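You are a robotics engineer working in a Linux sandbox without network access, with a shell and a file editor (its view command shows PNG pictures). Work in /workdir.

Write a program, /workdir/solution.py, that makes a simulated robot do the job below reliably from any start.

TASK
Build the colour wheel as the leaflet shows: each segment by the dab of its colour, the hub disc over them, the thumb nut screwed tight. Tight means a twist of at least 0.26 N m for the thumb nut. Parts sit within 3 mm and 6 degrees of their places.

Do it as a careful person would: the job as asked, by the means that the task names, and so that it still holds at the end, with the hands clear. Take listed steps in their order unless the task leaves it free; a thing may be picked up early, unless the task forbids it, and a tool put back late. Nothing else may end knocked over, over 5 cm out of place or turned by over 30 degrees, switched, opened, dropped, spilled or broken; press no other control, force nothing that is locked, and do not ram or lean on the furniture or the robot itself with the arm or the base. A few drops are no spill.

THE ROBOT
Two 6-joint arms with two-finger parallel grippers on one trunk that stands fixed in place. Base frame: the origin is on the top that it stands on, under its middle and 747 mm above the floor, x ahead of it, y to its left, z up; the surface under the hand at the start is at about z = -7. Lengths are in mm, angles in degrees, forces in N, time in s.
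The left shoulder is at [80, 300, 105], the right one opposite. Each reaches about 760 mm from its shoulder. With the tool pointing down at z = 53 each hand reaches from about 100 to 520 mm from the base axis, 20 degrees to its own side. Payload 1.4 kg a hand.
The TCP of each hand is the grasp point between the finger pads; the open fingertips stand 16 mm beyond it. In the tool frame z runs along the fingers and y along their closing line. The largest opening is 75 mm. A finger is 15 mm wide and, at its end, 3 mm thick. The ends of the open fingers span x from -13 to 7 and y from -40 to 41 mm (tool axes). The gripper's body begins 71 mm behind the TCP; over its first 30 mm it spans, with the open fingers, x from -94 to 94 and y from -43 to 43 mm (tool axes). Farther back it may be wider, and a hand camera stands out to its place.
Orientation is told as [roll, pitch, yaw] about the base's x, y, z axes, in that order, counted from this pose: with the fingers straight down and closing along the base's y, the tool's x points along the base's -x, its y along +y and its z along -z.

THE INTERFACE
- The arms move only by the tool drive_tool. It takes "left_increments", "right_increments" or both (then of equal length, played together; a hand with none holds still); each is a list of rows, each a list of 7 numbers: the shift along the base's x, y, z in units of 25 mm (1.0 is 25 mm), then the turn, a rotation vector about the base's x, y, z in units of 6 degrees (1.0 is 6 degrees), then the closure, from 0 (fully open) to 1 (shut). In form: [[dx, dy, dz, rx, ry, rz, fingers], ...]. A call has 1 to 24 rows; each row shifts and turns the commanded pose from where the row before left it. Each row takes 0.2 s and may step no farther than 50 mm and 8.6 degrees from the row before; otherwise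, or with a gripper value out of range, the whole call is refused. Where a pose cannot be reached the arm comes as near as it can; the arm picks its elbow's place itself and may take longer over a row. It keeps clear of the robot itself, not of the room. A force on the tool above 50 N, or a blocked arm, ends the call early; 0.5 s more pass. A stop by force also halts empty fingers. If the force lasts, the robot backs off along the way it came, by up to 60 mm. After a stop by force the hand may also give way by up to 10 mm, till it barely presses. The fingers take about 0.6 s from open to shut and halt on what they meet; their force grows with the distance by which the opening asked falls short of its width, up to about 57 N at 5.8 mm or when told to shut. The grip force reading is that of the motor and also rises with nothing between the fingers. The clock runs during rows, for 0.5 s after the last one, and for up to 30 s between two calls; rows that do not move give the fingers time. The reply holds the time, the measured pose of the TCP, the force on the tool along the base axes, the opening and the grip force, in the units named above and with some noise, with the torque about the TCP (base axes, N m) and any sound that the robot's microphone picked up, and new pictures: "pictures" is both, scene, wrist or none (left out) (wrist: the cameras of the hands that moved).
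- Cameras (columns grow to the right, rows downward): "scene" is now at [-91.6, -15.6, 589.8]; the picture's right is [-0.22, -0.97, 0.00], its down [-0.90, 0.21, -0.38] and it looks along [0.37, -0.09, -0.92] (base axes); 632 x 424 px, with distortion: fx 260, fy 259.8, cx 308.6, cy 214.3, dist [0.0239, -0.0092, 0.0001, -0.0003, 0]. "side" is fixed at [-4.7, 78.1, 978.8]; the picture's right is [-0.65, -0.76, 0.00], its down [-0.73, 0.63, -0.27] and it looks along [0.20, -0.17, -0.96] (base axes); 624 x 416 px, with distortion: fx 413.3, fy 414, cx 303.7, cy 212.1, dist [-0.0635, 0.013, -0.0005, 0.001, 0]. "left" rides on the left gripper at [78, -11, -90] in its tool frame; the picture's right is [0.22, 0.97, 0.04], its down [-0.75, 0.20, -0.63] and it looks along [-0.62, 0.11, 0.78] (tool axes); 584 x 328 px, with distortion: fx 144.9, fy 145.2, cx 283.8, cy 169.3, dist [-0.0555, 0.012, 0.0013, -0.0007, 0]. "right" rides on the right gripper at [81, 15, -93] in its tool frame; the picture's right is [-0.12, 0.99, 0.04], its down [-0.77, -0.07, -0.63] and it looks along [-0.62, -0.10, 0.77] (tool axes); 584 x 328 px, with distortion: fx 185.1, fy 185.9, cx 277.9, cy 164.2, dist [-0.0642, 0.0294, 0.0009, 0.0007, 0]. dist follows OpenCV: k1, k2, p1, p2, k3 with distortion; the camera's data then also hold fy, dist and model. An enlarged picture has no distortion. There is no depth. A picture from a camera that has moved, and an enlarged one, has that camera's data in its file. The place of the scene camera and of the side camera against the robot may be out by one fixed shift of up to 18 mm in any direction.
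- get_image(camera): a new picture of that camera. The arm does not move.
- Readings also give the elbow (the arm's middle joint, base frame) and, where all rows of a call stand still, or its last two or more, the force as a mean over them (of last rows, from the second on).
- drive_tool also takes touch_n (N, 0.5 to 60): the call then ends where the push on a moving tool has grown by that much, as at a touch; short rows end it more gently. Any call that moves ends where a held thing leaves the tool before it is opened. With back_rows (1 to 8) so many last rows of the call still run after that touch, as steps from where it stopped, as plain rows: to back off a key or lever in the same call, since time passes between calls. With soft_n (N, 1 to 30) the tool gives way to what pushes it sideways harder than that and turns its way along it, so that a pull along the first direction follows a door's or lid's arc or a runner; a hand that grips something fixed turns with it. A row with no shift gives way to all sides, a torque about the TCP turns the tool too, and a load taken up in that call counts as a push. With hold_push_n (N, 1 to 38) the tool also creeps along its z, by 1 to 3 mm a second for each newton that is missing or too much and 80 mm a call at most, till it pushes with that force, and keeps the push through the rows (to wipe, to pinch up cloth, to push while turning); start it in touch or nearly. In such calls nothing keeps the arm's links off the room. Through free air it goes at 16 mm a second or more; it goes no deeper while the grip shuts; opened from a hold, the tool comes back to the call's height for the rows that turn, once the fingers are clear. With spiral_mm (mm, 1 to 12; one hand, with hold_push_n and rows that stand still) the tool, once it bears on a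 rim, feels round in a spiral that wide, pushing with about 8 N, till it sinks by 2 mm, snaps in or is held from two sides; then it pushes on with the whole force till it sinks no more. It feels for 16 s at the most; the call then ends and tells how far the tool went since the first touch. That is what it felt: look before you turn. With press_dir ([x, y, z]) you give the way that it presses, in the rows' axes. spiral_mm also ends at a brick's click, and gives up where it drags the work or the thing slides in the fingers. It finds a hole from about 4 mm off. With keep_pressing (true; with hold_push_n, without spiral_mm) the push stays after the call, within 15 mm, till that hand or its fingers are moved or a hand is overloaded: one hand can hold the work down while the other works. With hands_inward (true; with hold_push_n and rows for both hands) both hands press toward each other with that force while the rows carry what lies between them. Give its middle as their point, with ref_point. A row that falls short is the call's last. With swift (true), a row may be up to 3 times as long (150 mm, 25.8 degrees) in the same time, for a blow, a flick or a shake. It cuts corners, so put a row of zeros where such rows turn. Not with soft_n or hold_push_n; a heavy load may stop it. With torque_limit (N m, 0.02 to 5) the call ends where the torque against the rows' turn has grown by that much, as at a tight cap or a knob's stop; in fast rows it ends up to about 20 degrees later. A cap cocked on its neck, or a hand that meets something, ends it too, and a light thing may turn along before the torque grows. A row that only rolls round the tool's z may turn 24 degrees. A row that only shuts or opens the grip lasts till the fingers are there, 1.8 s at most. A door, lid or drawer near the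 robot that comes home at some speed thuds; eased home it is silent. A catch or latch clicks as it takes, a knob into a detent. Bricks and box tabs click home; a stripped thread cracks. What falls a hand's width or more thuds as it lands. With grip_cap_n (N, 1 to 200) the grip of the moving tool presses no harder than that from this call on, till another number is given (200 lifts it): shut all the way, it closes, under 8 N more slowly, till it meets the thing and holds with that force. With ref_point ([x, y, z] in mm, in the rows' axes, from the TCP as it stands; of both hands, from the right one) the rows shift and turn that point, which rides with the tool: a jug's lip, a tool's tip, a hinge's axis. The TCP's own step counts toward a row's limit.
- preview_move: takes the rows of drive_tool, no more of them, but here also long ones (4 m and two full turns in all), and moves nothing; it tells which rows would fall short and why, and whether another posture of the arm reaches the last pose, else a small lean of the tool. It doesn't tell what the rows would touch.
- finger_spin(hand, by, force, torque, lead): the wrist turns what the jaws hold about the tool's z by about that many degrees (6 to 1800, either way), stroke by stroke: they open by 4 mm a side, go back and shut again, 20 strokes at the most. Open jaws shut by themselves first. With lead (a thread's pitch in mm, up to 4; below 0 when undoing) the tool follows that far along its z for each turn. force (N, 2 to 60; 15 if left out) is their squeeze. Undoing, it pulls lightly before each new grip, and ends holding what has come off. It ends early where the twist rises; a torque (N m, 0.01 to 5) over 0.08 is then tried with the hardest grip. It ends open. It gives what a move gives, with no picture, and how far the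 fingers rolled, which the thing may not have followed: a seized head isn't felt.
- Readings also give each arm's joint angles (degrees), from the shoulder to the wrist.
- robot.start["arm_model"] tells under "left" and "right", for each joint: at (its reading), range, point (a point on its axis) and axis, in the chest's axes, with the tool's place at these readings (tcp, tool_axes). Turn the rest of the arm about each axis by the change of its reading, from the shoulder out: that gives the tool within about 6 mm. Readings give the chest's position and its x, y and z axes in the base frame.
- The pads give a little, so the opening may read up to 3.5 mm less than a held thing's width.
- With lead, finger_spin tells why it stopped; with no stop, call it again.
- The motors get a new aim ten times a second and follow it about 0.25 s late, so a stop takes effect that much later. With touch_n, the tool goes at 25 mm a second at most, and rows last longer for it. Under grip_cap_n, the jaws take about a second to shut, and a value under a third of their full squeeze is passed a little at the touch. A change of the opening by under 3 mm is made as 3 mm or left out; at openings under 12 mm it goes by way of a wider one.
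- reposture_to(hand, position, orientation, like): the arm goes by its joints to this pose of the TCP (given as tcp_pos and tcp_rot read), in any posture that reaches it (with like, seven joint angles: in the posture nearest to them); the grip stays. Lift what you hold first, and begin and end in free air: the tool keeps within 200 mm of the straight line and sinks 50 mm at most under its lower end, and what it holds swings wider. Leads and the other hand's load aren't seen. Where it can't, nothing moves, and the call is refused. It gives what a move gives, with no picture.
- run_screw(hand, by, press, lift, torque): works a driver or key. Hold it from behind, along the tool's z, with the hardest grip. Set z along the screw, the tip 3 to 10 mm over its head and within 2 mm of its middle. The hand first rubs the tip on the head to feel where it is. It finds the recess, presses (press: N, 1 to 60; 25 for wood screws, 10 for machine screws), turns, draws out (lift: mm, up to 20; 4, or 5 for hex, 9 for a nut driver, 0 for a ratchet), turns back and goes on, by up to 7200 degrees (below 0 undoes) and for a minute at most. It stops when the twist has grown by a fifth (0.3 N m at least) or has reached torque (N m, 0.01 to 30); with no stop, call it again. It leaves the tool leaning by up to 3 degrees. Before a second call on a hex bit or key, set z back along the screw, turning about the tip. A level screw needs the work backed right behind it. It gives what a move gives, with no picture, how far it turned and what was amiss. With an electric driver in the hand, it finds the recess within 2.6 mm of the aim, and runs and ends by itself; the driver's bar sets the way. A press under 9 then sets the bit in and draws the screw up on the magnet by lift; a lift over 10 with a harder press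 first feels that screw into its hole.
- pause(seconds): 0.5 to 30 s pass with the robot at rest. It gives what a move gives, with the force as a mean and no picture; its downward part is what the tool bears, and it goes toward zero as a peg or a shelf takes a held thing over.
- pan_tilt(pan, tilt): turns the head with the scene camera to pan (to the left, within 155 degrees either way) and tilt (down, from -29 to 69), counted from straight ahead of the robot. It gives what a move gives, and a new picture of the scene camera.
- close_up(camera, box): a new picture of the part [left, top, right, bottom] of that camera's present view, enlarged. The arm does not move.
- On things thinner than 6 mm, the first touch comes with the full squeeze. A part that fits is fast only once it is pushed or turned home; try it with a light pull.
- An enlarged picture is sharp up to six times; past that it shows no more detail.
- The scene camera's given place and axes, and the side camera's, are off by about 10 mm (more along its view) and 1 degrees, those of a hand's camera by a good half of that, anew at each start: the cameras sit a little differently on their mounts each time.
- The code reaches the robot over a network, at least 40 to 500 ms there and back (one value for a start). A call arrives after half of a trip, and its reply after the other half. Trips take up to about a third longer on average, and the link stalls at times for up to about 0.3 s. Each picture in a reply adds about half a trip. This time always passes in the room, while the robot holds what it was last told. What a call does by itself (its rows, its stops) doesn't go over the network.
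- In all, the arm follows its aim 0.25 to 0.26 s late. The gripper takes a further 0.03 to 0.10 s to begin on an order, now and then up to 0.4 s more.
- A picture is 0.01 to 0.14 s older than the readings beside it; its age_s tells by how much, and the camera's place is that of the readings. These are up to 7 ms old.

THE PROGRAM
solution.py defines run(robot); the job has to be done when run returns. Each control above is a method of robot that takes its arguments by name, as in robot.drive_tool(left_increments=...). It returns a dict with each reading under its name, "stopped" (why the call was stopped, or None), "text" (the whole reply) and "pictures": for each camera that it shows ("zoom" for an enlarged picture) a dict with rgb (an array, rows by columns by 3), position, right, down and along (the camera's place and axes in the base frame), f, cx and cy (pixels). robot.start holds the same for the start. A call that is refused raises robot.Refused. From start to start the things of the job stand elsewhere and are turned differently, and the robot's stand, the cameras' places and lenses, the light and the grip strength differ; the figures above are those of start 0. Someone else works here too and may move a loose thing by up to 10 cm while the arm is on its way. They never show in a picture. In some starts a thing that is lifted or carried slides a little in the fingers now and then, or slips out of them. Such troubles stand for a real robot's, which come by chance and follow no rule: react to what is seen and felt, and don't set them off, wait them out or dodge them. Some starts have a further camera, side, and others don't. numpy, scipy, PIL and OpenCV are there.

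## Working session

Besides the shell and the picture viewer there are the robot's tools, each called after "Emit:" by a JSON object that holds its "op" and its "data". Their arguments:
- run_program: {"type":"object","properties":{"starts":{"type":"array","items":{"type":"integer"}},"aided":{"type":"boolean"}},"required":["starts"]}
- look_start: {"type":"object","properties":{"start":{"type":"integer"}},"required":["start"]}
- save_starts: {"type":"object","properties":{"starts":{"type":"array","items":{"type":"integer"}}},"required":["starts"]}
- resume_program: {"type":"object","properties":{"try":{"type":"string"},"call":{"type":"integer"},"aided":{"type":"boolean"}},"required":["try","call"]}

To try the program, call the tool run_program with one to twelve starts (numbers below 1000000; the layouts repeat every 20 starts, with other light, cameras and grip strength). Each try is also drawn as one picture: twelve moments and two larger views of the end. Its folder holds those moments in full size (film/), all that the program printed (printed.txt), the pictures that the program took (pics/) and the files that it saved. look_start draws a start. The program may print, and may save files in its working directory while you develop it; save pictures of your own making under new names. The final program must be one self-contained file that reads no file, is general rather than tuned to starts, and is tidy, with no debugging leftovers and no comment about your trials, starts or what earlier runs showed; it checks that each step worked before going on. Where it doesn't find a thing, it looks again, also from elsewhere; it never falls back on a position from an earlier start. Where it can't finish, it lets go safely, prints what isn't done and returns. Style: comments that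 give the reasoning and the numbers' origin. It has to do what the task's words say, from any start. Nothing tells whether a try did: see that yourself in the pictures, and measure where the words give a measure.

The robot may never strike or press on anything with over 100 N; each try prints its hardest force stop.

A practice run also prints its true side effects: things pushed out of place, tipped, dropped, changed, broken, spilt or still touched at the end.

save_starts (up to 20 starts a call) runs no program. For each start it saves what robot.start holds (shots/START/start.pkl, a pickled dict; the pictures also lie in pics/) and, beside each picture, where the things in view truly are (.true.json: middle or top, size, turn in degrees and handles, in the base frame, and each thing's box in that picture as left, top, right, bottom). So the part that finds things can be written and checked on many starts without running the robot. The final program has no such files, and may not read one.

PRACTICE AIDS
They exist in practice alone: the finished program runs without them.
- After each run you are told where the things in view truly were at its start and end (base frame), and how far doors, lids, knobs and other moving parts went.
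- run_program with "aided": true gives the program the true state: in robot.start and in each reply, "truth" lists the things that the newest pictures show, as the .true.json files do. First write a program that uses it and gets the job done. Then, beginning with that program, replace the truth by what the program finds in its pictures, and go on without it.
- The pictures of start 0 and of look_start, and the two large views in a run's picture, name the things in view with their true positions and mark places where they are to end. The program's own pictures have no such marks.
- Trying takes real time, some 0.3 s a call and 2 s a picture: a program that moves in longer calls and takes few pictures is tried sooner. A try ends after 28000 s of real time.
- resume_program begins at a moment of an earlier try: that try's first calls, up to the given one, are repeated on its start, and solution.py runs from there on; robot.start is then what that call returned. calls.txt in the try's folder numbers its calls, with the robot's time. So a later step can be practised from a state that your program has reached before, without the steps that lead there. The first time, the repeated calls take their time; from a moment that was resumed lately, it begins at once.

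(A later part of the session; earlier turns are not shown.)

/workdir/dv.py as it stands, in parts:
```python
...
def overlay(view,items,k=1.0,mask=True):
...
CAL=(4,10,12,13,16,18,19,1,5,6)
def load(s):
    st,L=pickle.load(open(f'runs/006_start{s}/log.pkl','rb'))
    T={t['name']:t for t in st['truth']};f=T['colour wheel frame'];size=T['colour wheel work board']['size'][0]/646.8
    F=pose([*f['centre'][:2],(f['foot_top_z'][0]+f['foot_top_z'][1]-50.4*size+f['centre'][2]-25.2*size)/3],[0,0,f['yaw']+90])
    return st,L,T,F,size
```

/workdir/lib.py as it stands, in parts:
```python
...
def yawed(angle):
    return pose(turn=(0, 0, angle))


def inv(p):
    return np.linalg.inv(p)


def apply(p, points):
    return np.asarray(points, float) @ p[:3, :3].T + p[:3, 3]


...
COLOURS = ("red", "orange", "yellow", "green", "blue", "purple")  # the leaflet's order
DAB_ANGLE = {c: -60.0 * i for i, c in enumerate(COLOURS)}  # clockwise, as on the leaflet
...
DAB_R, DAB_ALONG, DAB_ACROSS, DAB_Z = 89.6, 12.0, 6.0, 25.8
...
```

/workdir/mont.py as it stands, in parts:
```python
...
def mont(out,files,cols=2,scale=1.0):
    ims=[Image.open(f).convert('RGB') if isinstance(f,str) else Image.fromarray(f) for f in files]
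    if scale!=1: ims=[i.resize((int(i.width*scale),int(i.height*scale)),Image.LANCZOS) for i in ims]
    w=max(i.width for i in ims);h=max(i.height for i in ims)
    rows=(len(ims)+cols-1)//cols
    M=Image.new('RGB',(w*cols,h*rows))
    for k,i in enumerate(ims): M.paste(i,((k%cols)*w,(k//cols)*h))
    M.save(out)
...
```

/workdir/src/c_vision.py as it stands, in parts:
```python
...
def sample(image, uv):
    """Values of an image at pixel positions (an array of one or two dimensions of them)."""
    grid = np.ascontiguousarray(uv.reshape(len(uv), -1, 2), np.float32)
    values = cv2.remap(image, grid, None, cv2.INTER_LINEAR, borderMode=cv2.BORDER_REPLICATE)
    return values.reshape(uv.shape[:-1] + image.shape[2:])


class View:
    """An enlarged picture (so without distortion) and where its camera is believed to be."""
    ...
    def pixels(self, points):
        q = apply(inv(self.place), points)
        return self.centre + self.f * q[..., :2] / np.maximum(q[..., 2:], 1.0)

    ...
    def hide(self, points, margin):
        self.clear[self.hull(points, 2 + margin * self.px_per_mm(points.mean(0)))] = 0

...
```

```bash
cd /workdir && cat solution.py t3.py t4.py
```

```text
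import numpy as np, pickle, time
from scipy.spatial.transform import Rotation as Rot
from scipy.optimize import least_squares
LOG=[]
DOWN=np.diag([-1.,1,-1])
def pose(rv,t):
    T=np.eye(4);T[:3,:3]=Rot.from_rotvec(rv).as_matrix();T[:3,3]=t;return T
def camT(c):
    T=np.eye(4);T[:3,:3]=Rot.from_matrix(np.array([c['right'],c['down'],c['along']]).T).as_matrix();T[:3,3]=c['position'];return T
def P(p,rpy):
    T=np.eye(4);T[:3,:3]=Rot.from_euler('xyz',rpy,degrees=True).as_matrix()@DOWN;T[:3,3]=p;return T
class H:
    def __init__(s,robot,n):
        s.r=robot;s.n=n;st=robot.start;s.last=st;s.g=0
        m=st['arm_model'][n];J=[0,1,3,4,5,6]
        s.at=np.array(m['at'])[J];s.p=np.array(m['point'])[J]+st['chest position'];s.a=np.array(m['axis'])[J]
        s.T=np.eye(4);s.T[:3,:3]=Rot.from_matrix(np.array(m['tool_axes']).T).as_matrix();s.T[:3,3]=np.array(m['tcp'])+st['chest position']
        s.cmd=s.T.copy();s.q=s.at.copy();s.c=st['pictures'][n];s.M=np.linalg.inv(s.read())@camT(s.c)
    def read(s): return P(s.last[s.n+'_tcp_pos'],s.last[s.n+'_tcp_rot'])
    def fk(s,q):
        T=np.eye(4)
        for a,p,d in zip(s.a,s.p,np.radians(q-s.at)):
            E=pose(a*d,[0,0,0]);E[:3,3]=p-E[:3,:3]@p;T=T@E
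        return T@s.T
    def ik(s,T,q):
        def r(q):
            F=s.fk(q);return np.r_[F[:3,3]-T[:3,3],Rot.from_matrix(F[:3,:3]@T[:3,:3].T).as_rotvec()*20]
        lo=np.array([-140,-80,28,-80,10,-110]);hi=np.array([170,110,170,84,170,110])
        return least_squares(r,np.clip(q,lo+.01,hi-.01),bounds=(lo,hi)).x
    def go(s,T,g=None,still=1,tag='',**kw):
        if g is not None:s.g=g
        q0=s.q;A=s.cmd
        yaw=np.degrees(np.arctan2(-T[1,0],-T[0,0]));az=np.degrees(np.arctan2(T[1,3]-s.p[0,1],T[0,3]-60));sg=s.a[0,2]
        q1=s.ik(T,np.array([az*sg,20,85,75,90,-sg*((yaw-az+180)%360-180)]));B=s.fk(q1)
        n=int(max(1,np.ceil(np.linalg.norm(B[:3,3]-A[:3,3])/30),np.ceil((abs(q1-q0)[5]+abs(q1-q0)[0]*.7+10)/7.5)))
        rows=[];prev=A
        for i in range(1,n+1):
            q=q0+(q1-q0)*i/n;W=s.fk(q);W[:3,3]=A[:3,3]+(B[:3,3]-A[:3,3])*i/n;W=s.fk(s.ik(W,q))
            d=W[:3,3]-prev[:3,3];w=Rot.from_matrix(W[:3,:3]@prev[:3,:3].T).as_rotvec(degrees=True);k=int(np.linalg.norm(w)/8.4)+1
            rows+=[[float(x) for x in [*(d/25/k),*(w/6/k),s.g]]]*k;prev=W
        rows+=[[0]*6+[s.g]]*still;s.cmd=prev;s.q=q1
        while rows:
            r=s.r.drive_tool(**{s.n+'_increments':rows[:24]},**(kw if len(rows)<=24 else {}));rows=rows[24:];s.last=r
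            if r['stopped'] or any('reach' in k for k in r): print(r['text'])
        LOG.append(dict(hand=s.n,tag=tag,cmd=s.cmd,r=r,last=r))
    def zoom(s,Q,rad,tag):
        c=s.c;q=(np.linalg.inv(s.read()@s.M)@[*Q,1])
        u=c['cx']+c['f']*q[0]/q[2];v=c['cy']+c['f']*q[1]/q[2];h=c['f']*rad/q[2]
        r=s.r.close_up(camera=s.n,box=[int(max(0,u-h)),int(max(0,v-h)),int(min(584,u+h)),int(min(328,v+h))])
        LOG.append(dict(hand=s.n,tag=tag,r=r,last=s.last))
def aim(h,p,j6,lean=(0,0)):
    az=np.degrees(np.arctan2(p[1]-h.p[0,1],p[0]-60))
    T=P(p,[lean[0],lean[1],az+j6]);return T
def run(robot):
    T={t['name']:t for t in robot.start['truth']}
    F=np.array(T['colour wheel frame']['centre']);z0=T['colour wheel frame']['foot_top_z'][0]
    A={n:H(robot,n) for n in ('left','right')};rng=np.random.default_rng(int(F[0]))
    for n,h in A.items():
        sg=1 if n=='left' else -1
        h.park=aim(h,[250,sg*440,200],0,(0,-10));h.go(h.park)
    r=robot.pan_tilt(pan=0,tilt=60);LOG.append(dict(hand='scene',tag='scene',r=r));c=r['pictures']['scene']
    for dy in (200,0,-200):
        q=np.linalg.inv(camT(c))@[F[0]+25*(dy!=0),F[1]+dy,z0,1];u=c['cx']+c['f']*q[0]/q[2];v=c['cy']+c['f']*q[1]/q[2];h=c['f']*150/q[2]
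        LOG.append(dict(hand='scene',tag='scene%d'%dy,r=robot.close_up(camera='scene',box=[int(u-h),int(v-h),int(u+h),int(v+h)])))
    for n,h in A.items():
        sg=1 if n=='left' else -1
        for j6 in (0,50,100,-50,-100,0):
            h.go(aim(h,[F[0]+rng.uniform(-25,25),F[1]+rng.uniform(-25,25),z0+95+rng.uniform(0,30)],j6,rng.uniform(-10,10,2)),tag='view')
            h.zoom(F,125,'frame')
        h.go(aim(h,[F[0],F[1]+sg*25,z0+95],0),pictures='wrist',tag='fingfull')
        h.zoom(F,125,'frame')
        for g in (0,.8,1):
            h.go(h.cmd,g=g,still=4);h.zoom(h.read()[:3,3],55,'fing')
        h.g=0
        ps=[t for k,t in T.items() if ('segment' in k or k in('hub disc','thumb nut')) and (t['centre'][1]-F[1])*sg>0]
        for t in ps:
            c=np.array(t['centre'])
            h.go(aim(h,[c[0],c[1],z0+75],rng.uniform(-90,90)),tag=t['name']);h.zoom(c,90,t['name'])
        h.go(aim(h,[c[0],c[1],z0+150],0));h.go(h.park)
    pickle.dump((robot.start,LOG),open('log.pkl','wb'))
from t2 import *
def run2(sig,show=False):
  tot=[];X={}
  for s in CAL:
    for n in('left','right'):
        k,M,D,F,size,sd=DATA[s,n]
        def res(x,raw=False):
            y=x*sig;out=[]
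            for q,C,Z in D:
                l=lever(q);qq=q+y[:6]+np.r_[0,y[19]*(l[0]-.5),y[20]*(l[1]-.95),0,0,0]+y[21:27]*(q-[50,30,70,75,90,0])/100
                Z=Z.copy();Z[:3,3]*=1+y[18]
                W=pose(y[12:15])@about(k.p[0],y[15:18])@k.fk(qq)@pose(y[6:9])@M@pose(turn=y[9:12])@Z
                out.append(np.r_[W[:3,3]-F[:3,3],turn_of(W@inv(F))-[0,0,y[27]]])
            if raw:return np.array(out)
            return np.r_[(np.array(out)/[.4,.4,.3,.1,.1,.1]).ravel(),x]
        r=least_squares(res,np.zeros(28),method='lm');e=res(r.x,True);tot.append(e);X[s,n]=y=r.x*sig
        if show and s in(4,10,18): print(s,n[0],'q',y[:6],'b',y[12:15],'\n',e.T)
  A=np.array(list(X.values()))
  print('rms',np.sqrt((np.vstack(tot)**2).mean(0)));print(' mean',np.mean(A,0)[sig>0]);print(' std ',np.std(A,0)[sig>0]);return X
if __name__=='__main__':
    base=np.r_[1,1,1.5,2.5,2.5,2.5,[6]*3,[.5]*3,[8]*3,0,0,0,.002,0,0,[0]*6,.3]
    run2(base)
    b=base.copy();b[19:21]=1.5;X=run2(b,True)
    Ms={key:pose(y[6:9])@DATA[key][1]@pose(turn=y[9:12]) for key,y in X.items()};pickle.dump((X,Ms),open('/tmp/t3.pkl','wb'))
    ims=[]
    for s in CAL[:5]:
        st,L,T,F,size=load(s)
        for l in L:
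            if l['tag']=='fing':
                n=l['hand'];v=View(l['r']['pictures']['zoom'],Ms[s,n],1);w=l['last'][n+'_opening']
                if w>50:continue
                im=l['r']['pictures']['zoom']['rgb'].copy()
                for u in v.pixels([[0,sg*w/2,z] for sg in(-1,1) for z in(16,0,-16)]): cv2.circle(im,tuple(np.round(u).astype(int).tolist()),1,(255,0,255),-1)
                u=v.pixels([0,0,0]).astype(int);im=cv2.getRectSubPix(im,(150,150),(float(u[0]),float(u[1])));ims.append(label(cv2.resize(im,None,fx=2,fy=2),str(w)))
    mont('/tmp/a.png',ims[:18],6)
from t2 import *
TI={};ims=[]
for s in CAL:
    st,L,T,F,size=load(s)
    for n in('left','right'):
        M=DATA[s,n][1];o=[];miss=0
        for l in L:
            if l['tag'] in('fing','frame') and l['hand']==n:
                v=View(l['r']['pictures']['zoom'],M,1);w=l['last'][n+'_opening']
                if w<5:continue
                if w>74:w=75
                for sg in(-1,1):
                    u=find_fingertip(v,np.eye(4),np.array([0,sg*(w/2+1.3),16]))
                    if u is None:miss+=1
                    else:o.append((sg,w,*((u-v.centre)/v.f),l['tag']=='fing'))
        TI[s,n]=o=np.array(o)
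        e=np.concatenate([norm(a[:,2:4]-np.median(a[:,2:4],0))*135 for a in [o[(o[:,0]==sg)&(o[:,1]==75)] for sg in(-1,1)]])
        print(s,n[0],miss,np.sort(e)[[len(e)//2,-3,-2,-1]],end=' | ')
sig=np.r_[1,1,1.5,2.5,2.5,2.5,[6]*3,[.5]*3,[8]*3,1,1,0,.002,1,1,[0]*6,.3]
X={};R=[];print()
for key in TI:
    k,M,D,F,size,sd=DATA[key];o=TI[key]
    sg2=np.r_[sig,3,.5]
    def res(x,raw=False):
        y=x*sg2;out=[];MM=pose(y[6:9])@M@pose(turn=y[9:12])
        for q,C,Z in D:
            l=lever(q);qq=q+y[:6]+np.r_[0,y[19]*(l[0]-.5),y[20]*(l[1]-.95),0,0,0]
            Z=Z.copy();Z[:3,3]*=1+y[18]
            W=pose(y[12:15])@about(k.p[0],y[15:18])@k.fk(qq)@MM@Z
            out.append(np.r_[W[:3,3]-F[:3,3],turn_of(W@inv(F))-[0,0,y[27]]])
        q=apply(inv(MM),np.c_[o[:,0]*0+y[28],o[:,0]*(o[:,1]/2+1.3+y[29]),o[:,0]*0+15.5]);e=(q[:,:2]/q[:,2:]-o[:,2:4])*135
        if raw:return e,MM
        return np.r_[(np.array(out)/[.4,.4,.3,.1,.1,.15]).ravel(),x,np.arcsinh(e.ravel()/.3)]
    r=least_squares(res,np.zeros(30),method='lm');y=r.x*sg2;e,MM=res(r.x,True);X[key]=MM;R.append(y)
    print(key,'mount',y[6:12],'tip',y[28:],'narrow',e[o[:,1]<30].ravel())
print(np.mean(R,0),'\n',np.std(R,0));pickle.dump(X,open('/tmp/t4.pkl','wb'))
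```

```bash
cd /workdir && cat t1.py t2.py mont.py && python3 -c "
from dv import *
ims=[]
for s in CAL[:6]:
    st,L,T,F,size=load(s)
    for l in L:
        if l['tag'] in('hub disc','thumb nut') and 'zoom' in l['r']['pictures']:
            ims.append(l['r']['pictures']['zoom']['rgb'])
    print(size,T['hub disc'],T['thumb nut'])
mont('/tmp/a.png',ims,3)
"
```

```text
from dv import *
import time
out={};bad=[]
for s in CAL:
    st,L,T,F,size=load(s);res=[];t0=time.time()
    for i,l in enumerate(L):
        if l['tag'] in('frame','scene0'):
            c=l['r']['pictures']['zoom'];v=View(c,camera_pose(c),size)
            g=search_frame(v,F,(20,20,10,4,4,3))
            w,sup=fit_pose(v,FRAME,g,painted(v),5,(30,30,30,10,10,10))
            res.append(sup);out[s,i]=(inv(v.place)@w,sup)
            bad.append((sup,label(overlay(v,[(FRAME,w)],.75),f'{s} {i} {sup:.2f}')))
    print(s,np.array(res),round(time.time()-t0,1))
pickle.dump(out,open('/tmp/t1.pkl','wb'))
bad.sort(key=lambda x:x[0]);mont('/tmp/a.png',[b[1] for b in bad[:12]],4)
from dv import *
from g5 import K,P
fix=pickle.load(open('/tmp/t1.pkl','rb'))
def data(s,n):
    st,L,T,F,size=load(s);k=K(st,n);D=[];Ms=[]
    for i,l in enumerate(L):
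        if l['tag']=='frame' and l['hand']==n:
            r=l['last'];q=np.delete(r[n+'_joint angles'],2);R=P(r[n+'_tcp_pos'],r[n+'_tcp_rot'])
            C=camera_pose(l['r']['pictures']['zoom']);Ms.append(inv(R)@C);D.append([q,C,fix[s,i][0]])
    M=Ms[0]@pose(np.mean([(inv(Ms[0])@m)[:3,3] for m in Ms],0),np.mean([turn_of(inv(Ms[0])@m) for m in Ms],0))
    for d in D: d[0]=k.ik(d[1]@inv(M),d[0])
    return k,M,D,F,size,np.std([m[:3,3] for m in Ms],0)
def lever(q):
    a=np.radians(q[1]);b=np.radians(103.8-q[1]-q[2]);return np.sin(a),np.cos(b)
def run(sig,show=False):
  tot=[];X=[]
  for s in CAL:
    for n in('left','right'):
        k,M,D,F,size,sd=DATA[s,n]
        def res(x,raw=False):
            y=x*sig;out=[]
            for q,C,Z in D:
                l=lever(q);qq=q+y[:6]+np.r_[0,y[19]*(l[0]-.5),y[20]*(l[1]-.95),0,0,0]+y[21:27]*(q-[50,30,70,75,90,0])/100
                Z=Z.copy();Z[:3,3]*=1+y[18]
                W=pose(y[12:15])@about(k.p[0],y[15:18])@k.fk(qq)@pose(y[6:9])@M@pose(turn=y[9:12])@Z
                out.append(np.r_[W[:3,3]-F[:3,3],turn_of(W@inv(F))])
            if raw:return np.array(out)
            return np.r_[(np.array(out)/[.5,.5,.5,.15,.15,.15]).ravel(),x]
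        r=least_squares(res,np.zeros(27),method='lm');e=res(r.x,True);tot.append(e);X.append(r.x*sig)
        if show: print(s,n[0],'rms',np.sqrt((e**2).mean(0)),'q',X[-1][:6],'m',X[-1][6:12])
  print('rms',np.sqrt((np.vstack(tot)**2).mean(0)));print(' mean',np.mean(X,0)[sig>0]);print(' std ',np.std(X,0)[sig>0]);return X
DATA={(s,n):data(s,n) for s in CAL for n in('left','right')}
if __name__=='__main__':
    print(np.max([d[5] for d in DATA.values()],0))
    base=np.r_[[3]*6,[4]*3,[.6]*3,[.5]*3,0,0,.05,.002,0,0,[0]*6]
    run(base,True)
    for name,idx,v in (('base',slice(12,18),[5,5,5,1,1,.3]),('sag',slice(19,21),2),('gain',slice(21,27),2),('scale',18,.03)):
        b=base.copy();b[idx]=v;print(name);run(b)
import sys
from PIL import Image
def mont(out,files,cols=2,scale=1.0):
    ims=[Image.open(f).convert('RGB') if isinstance(f,str) else Image.fromarray(f) for f in files]
    if scale!=1: ims=[i.resize((int(i.width*scale),int(i.height*scale)),Image.LANCZOS) for i in ims]
    w=max(i.width for i in ims);h=max(i.height for i in ims)
    rows=(len(ims)+cols-1)//cols
    M=Image.new('RGB',(w*cols,h*rows))
    for k,i in enumerate(ims): M.paste(i,((k%cols)*w,(k//cols)*h))
    M.save(out)
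if __name__=='__main__':
    mont(sys.argv[1],sys.argv[4:],int(sys.argv[2]),float(sys.argv[3]))
1.0188620902906618 {'name': 'hub disc', 'centre': [440.0, 208.0, 24.0], 'size': [54.0, 51.0, 9.0], 'yaw': -129.0, 'tilt': 0, 'foot_top_z': [19.0, 28.0]} {'name': 'thumb nut', 'centre': [447.0, -294.0, 22.0], 'size': [29.0, 29.0, 20.0], 'yaw': -38.0, 'tilt': 0, 'foot_top_z': [12.0, 32.0]}
0.9740259740259741 {'name': 'hub disc', 'centre': [382.0, 232.0, 28.0], 'size': [52.0, 49.0, 9.0], 'yaw': -49.0, 'tilt': 0, 'foot_top_z': [23.0, 32.0]} {'name': 'thumb nut', 'centre': [354.0, -291.0, 26.0], 'size': [28.0, 28.0, 19.0], 'yaw': 127.0, 'tilt': 0, 'foot_top_z': [17.0, 36.0]}
0.9709338280766853 {'name': 'hub disc', 'centre': [430.0, 237.0, 27.0], 'size': [51.0, 49.0, 9.0], 'yaw': 129.0, 'tilt': 0, 'foot_top_z': [23.0, 31.0]} {'name': 'thumb nut', 'centre': [365.0, -269.0, 26.0], 'size': [28.0, 28.0, 19.0], 'yaw': 130.0, 'tilt': 0, 'foot_top_z': [16.0, 35.0]}
0.9740259740259741 {'name': 'hub disc', 'centre': [432.0, 302.0, 24.0], 'size': [52.0, 49.0, 9.0], 'yaw': 111.0, 'tilt': 0, 'foot_top_z': [20.0, 29.0]} {'name': 'thumb nut', 'centre': [390.0, -208.0, 23.0], 'size': [28.0, 28.0, 19.0], 'yaw': -142.0, 'tilt': 0, 'foot_top_z': [13.0, 32.0]}
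0.9616573902288189 {'name': 'hub disc', 'centre': [425.0, 213.0, 29.0], 'size': [51.0, 48.0, 8.0], 'yaw': -142.0, 'tilt': 0, 'foot_top_z': [25.0, 33.0]} {'name': 'thumb nut', 'centre': [341.0, -282.0, 28.0], 'size': [27.0, 27.0, 19.0], 'yaw': -146.0, 'tilt': 0, 'foot_top_z': [18.0, 37.0]}
0.9802102659245517 {'name': 'hub disc', 'centre': [417.0, 334.0, 28.0], 'size': [52.0, 49.0, 9.0], 'yaw': 154.0, 'tilt': 0, 'foot_top_z': [24.0, 32.0]} {'name': 'thumb nut', 'centre': [420.0, -159.0, 27.0], 'size': [28.0, 28.0, 19.0], 'yaw': -79.0, 'tilt': 0, 'foot_top_z': [17.0, 36.0]}
```

View /tmp/a.png

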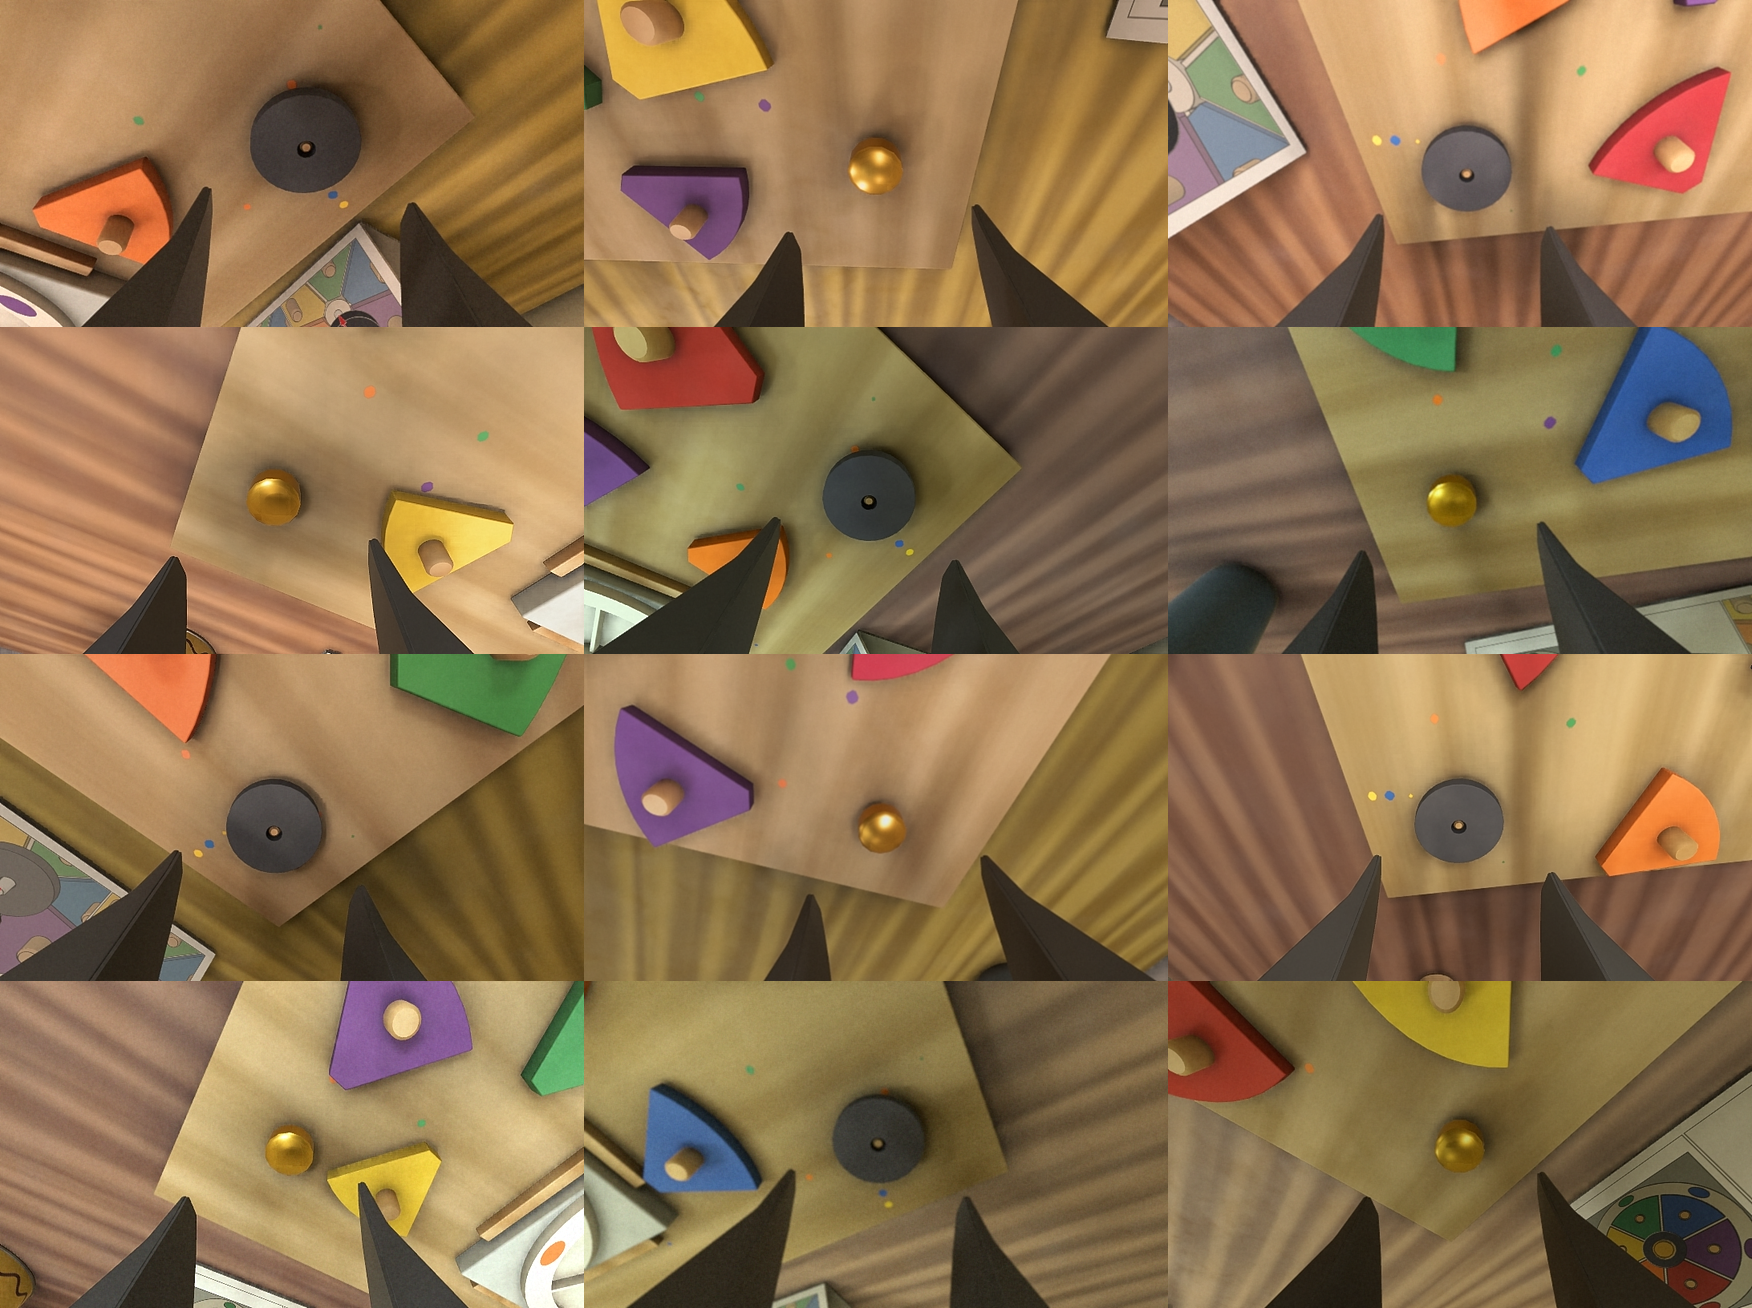

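View /workdir/start0/pics/000_scene.png

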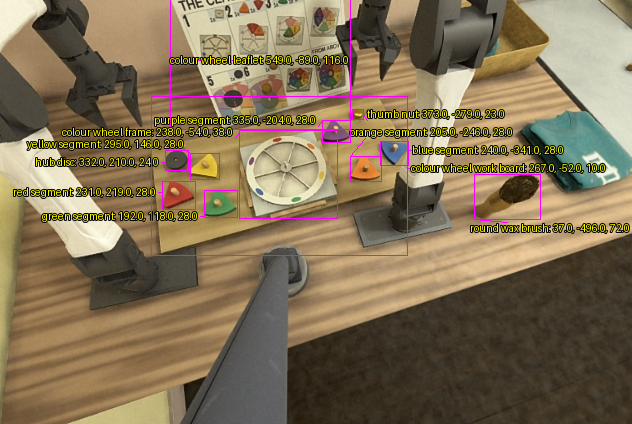

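```bash
cd /workdir && cat > t5.py <<'EOF'
from dv import *
import matplotlib; matplotlib.use('Agg')
EOF
python3 -c "import matplotlib" ; cat > t5.py <<'EOF'
from dv import *
fix=pickle.load(open('/tmp/t1.pkl','rb'))
for s in CAL[:4]:
    st,L,T,F,size=load(s)
    for i,l in enumerate(L):
        if l['tag'] in('frame','scene0') and l['hand']!='right':
            c=l['r']['pictures']['zoom'];v=View(c,inv(fix[s,i][0]),size)
            pts=np.array([apply(yawed(DAB_ANGLE[k]),(DAB_R,0,DAB_Z)) for k in COLOURS])*size
            ring=np.array([apply(yawed(DAB_ANGLE[k]+30),(DAB_R,0,DAB_Z)) for k in COLOURS])*size
            print(s,l['hand'][0],np.median(sample(v.rgb,v.pixels(ring)),0).round(),*sample(v.rgb,v.pixels(pts)).round().astype(int))
EOF
python3 t5.py; python3 -c "
from dv import *
ims=[]
for s in CAL[:4]:
    st,L,T,F,size=load(s)
    ims+=[L[2]['r']['pictures']['scene']['rgb']]+[l['r']['pictures']['zoom']['rgb'] for l in L if l['tag'] in('scene200','scene-200')]
mont('/tmp/a.png',ims,3,.8)"
```

```text
4 s [230. 207. 182.] [176  58  59] [225 114  57] [216 164  56] [ 83 134  78] [ 74 103 150] [122  77 121]
4 l [240. 209. 178.] [192  64  64] [243 120  60] [213 157  51] [ 76 115  66] [224 192 163] [121  72 112]
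4 l [209. 179. 151.] [174  57  56] [210 102  50] [202 148  51] [187 162 136] [ 64  89 130] [104  63  99]
4 l [238. 205. 173.] [194  64  63] [248 120  59] [202 172 143] [ 82 130  72] [ 70  96 140] [124  75 117]
4 l [223. 193. 166.] [180  59  59] [228 112  58] [205 149  50] [ 68 103  59] [ 69  93 127] [145 125 105]
4 l [211. 180. 152.] [240 211 183] [241 121  62] [212 155  54] [ 73 103  61] [ 68  93 132] [207 178 151]
4 l [222. 190. 161.] [183  60  59] [219 105  52] [207 153  52] [223 190 160] [184 155 129] [120  72 111]
4 l [222. 191. 163.] [180  58  58] [230 112  58] [200 147  48] [ 74 115  66] [195 167 143] [110  66 102]
10 s [221. 230. 236.] [213  83  83] [225 151 100] [224 211 112] [ 98 160  99] [ 89 127 189] [144  97 157]
10 l [254. 254. 250.] [252  99  99] [254 171 109] [198 152  48] [ 96 159  94] [106 149 216] [171 108 171]
10 l [248. 231. 208.] [244  95  94] [255 178 117] [232 180  59] [ 88 146  86] [ 94 133 198] [156  99 155]
10 l [254. 252. 234.] [254  95  96] [254 178 115] [255 246 116] [ 93 155  90] [ 72 107 165] [150  96 153]
10 l [255. 255. 255.] [253 106 106] [181 129  87] [208 159  51] [ 87 138  81] [110 151 219] [185 118 183]
10 l [249. 239. 229.] [254 100 102] [253 182 119] [240 185  65] [ 64 102  59] [ 85 120 180] [157  98 157]
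10 l [255. 255. 252.] [251 100 100] [252 154  86] [186 143  43] [ 96 159  93] [109 154 225] [177 113 178]
10 l [248. 232. 211.] [251  96  96] [253 168 110] [242 189  63] [ 79 132  78] [ 89 123 186] [158 100 160]
12 s [215. 217. 184.] [186  61  46] [225 121  32] [210 183  34] [ 65 137  78] [ 60 100 168] [113  73 126]
12 l [171. 184. 160.] [150  50  38] [182 102  27] [175 161  32] [ 49 111  66] [ 47  86 150] [ 90  62 109]
12 l [191. 204. 178.] [162  55  42] [204 115  31] [192 177  34] [ 57 126  75] [ 50  90 160] [ 97  65 118]
12 l [182. 193. 168.] [171  59  46] [205 115  32] [188 174  34] [ 50 116  67] [ 42  77 135] [ 96  66 115]
12 l [197. 209. 182.] [173  59  46] [223 127  39] [189 173  38] [ 52 117  69] [ 50  88 151] [ 99  69 114]
12 l [184. 196. 169.] [171  60  49] [209 120  37] [174 160  34] [ 49 107  63] [ 48  87 150] [ 91  63 108]
12 l [179. 190. 164.] [168  59  47] [196 110  30] [158 143  25] [ 50 115  68] [ 51  92 159] [ 94  64 109]
12 l [169. 179. 156.] [165  56  45] [192 108  30] [180 165  33] [ 50 113  68] [ 48  87 153] [ 90  61 107]
13 s [246. 254. 241.] [228  78  95] [253 158 105] [254 232 114] [106 179  99] [ 83 132 184] [145  98 161]
13 l [242. 227. 198.] [225  73  86] [245 123  70] [255 209  85] [ 89 152  81] [ 74 116 162] [130  83 133]
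13 l [239. 223. 196.] [243  83  98] [255 143  85] [254 222  95] [ 89 154  81] [ 60  97 137] [137  87 141]
13 l [216. 203. 177.] [211  68  82] [237 132  82] [235 201  89] [ 80 138  72] [ 42  72 102] [ 98  62 102]
13 l [247. 239. 211.] [236  78  92] [226 110  63] [83 73 59] [ 89 154  81] [ 85 135 184] [149  96 152]
13 l [237. 230. 206.] [230  78  92] [252 154 102] [233 182  65] [76 71 55] [ 72 112 156] [139  88 142]
13 l [227. 212. 183.] [211  67  82] [232 116  66] [239 191  73] [ 83 142  75] [ 70 110 154] [126  80 129]
13 l [217. 199. 172.] [205  65  80] [240 123  70] [247 203  85] [ 85 147  78] [ 68 107 151] [120  78 124]Traceback (most recent call last):
  File "<string>", line 1, in <module>
    import matplotlib
ModuleNotFoundError: No module named 'matplotlib'
```

View /tmp/a.png

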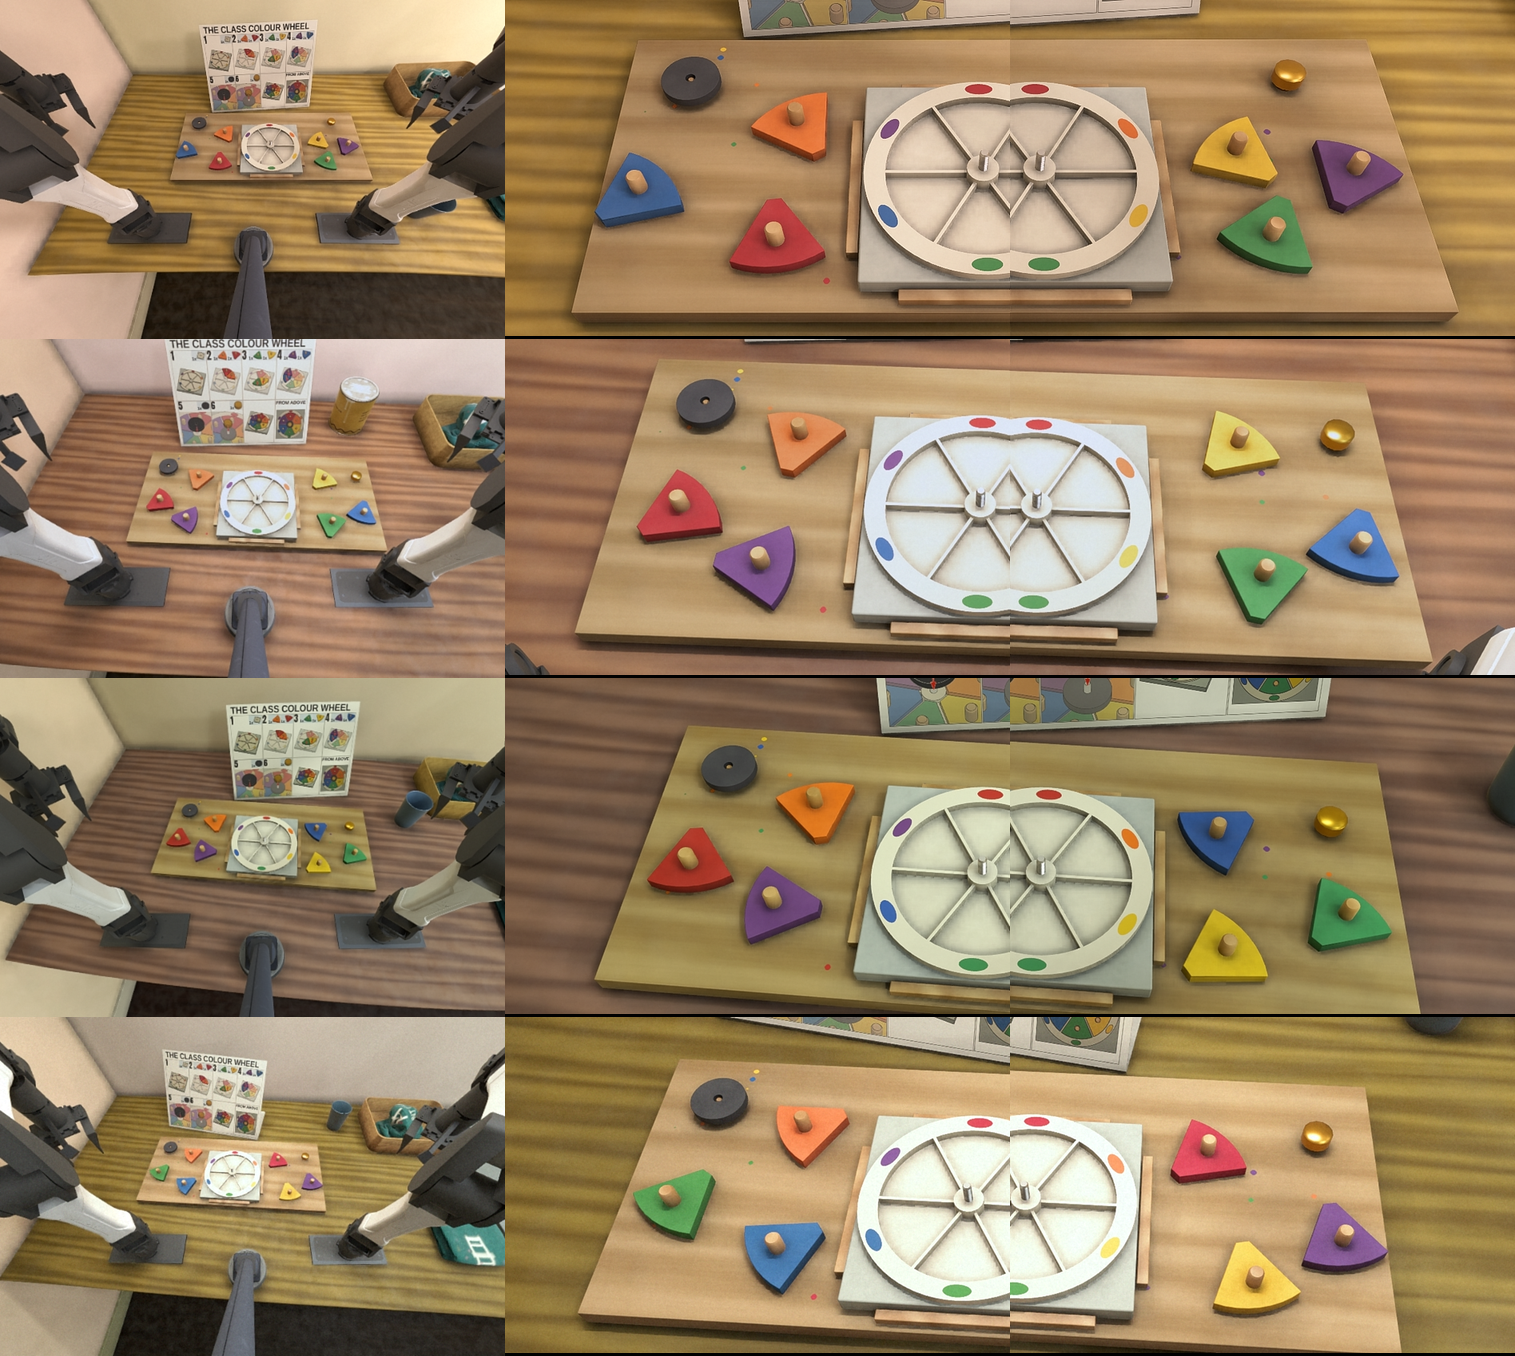

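```bash
cd /workdir && python3 -c "
import pickle
st,L=pickle.load(open('runs/005_start0/log.pkl','rb'))
print([(i,l.get('hand','')[:1],l['tag']) for i,l in enumerate(L) if 'zoom' in l['r'].get('pictures',{})])
"; ls runs/003_start0/pics runs/004_start0/pics | head -80; python3 -c "
from dv import *
Ms=pickle.load(open('/tmp/t4.pkl','rb'));ims=[]
FING=np.array([(x,y,z) for z,xs,t in((16,(-6,7),3.5),(-5,(-20,7),8),(-20,(-30,5),18),(-60,(-55,-5),35)) for x in xs for y in(0,t)])
for s in CAL[:3]:
    st,L,T,F,size=load(s)
    for l in L:
        if l['tag']=='fing' and l['last'][l['hand']+'_opening']>5:
            n=l['hand'];v=View(l['r']['pictures']['zoom'],Ms[s,n],1);w=l['last'][n+'_opening']
            for sg in(-1,1):
              for k in range(3): v.hide((FING[4*k:4*k+8]+[0,w/2,0])*[1,sg,1],0)
            v.rgb=255*(v.rgb/255)**.6
            ims.append(overlay(v,[]))
mont('/tmp/a.png',ims[:9],3)"
```

```text
[(2, 'l', 'frame'), (3, 'l', 'hub'), (5, 'l', 'frame'), (6, 'l', 'hub'), (8, 'l', 'frame'), (9, 'l', 'hub'), (11, 'l', 'frame'), (12, 'l', 'hub'), (14, 'l', 'frame'), (15, 'l', 'hub'), (67, 'l', 'green segment'), (69, 'l', 'green segment'), (71, 'l', 'yellow segment'), (73, 'l', 'yellow segment'), (75, 'l', 'hub disc'), (77, 'l', 'hub disc'), (79, 'l', 'fing'), (81, 'l', 'fing'), (83, 'l', 'fing'), (85, 'l', 'fing'), (87, 'l', 'fing'), (89, 'r', 'thumb nut'), (91, 'r', 'orange segment'), (92, 'r', 'thumb nut'), (93, 'r', 'hub'), (95, 'r', 'frame')]
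runs/003_start0/pics:
000_left.json
000_left.png
000_right.json
000_right.png
000_scene.json
000_scene.png
000_side.json
000_side.png
001_scene.json
001_scene.png
002_zoom.json
002_zoom.png
003_zoom.json
003_zoom.png
004_zoom.json
004_zoom.png
005_zoom.json
005_zoom.png
006_zoom.json
006_zoom.png
007_scene.json
007_scene.png
008_zoom.json
008_zoom.png
009_zoom.json
009_zoom.png
010_zoom.json
010_zoom.png
011_zoom.json
011_zoom.png

runs/004_start0/pics:
000_left.json
000_left.png
000_right.json
000_right.png
000_scene.json
000_scene.png
000_side.json
000_side.png
004_left.json
004_left.png
006_left.json
006_left.png
007_left.json
007_left.png
008_left.json
008_left.png
010_left.json
010_left.png
011_left.json
011_left.png
012_left.json
012_left.png
072_left.json
072_left.png
075_left.json
075_left.png
077_left.json
077_left.png
080_right.json
080_right.png
082_right.json
082_right.png
```

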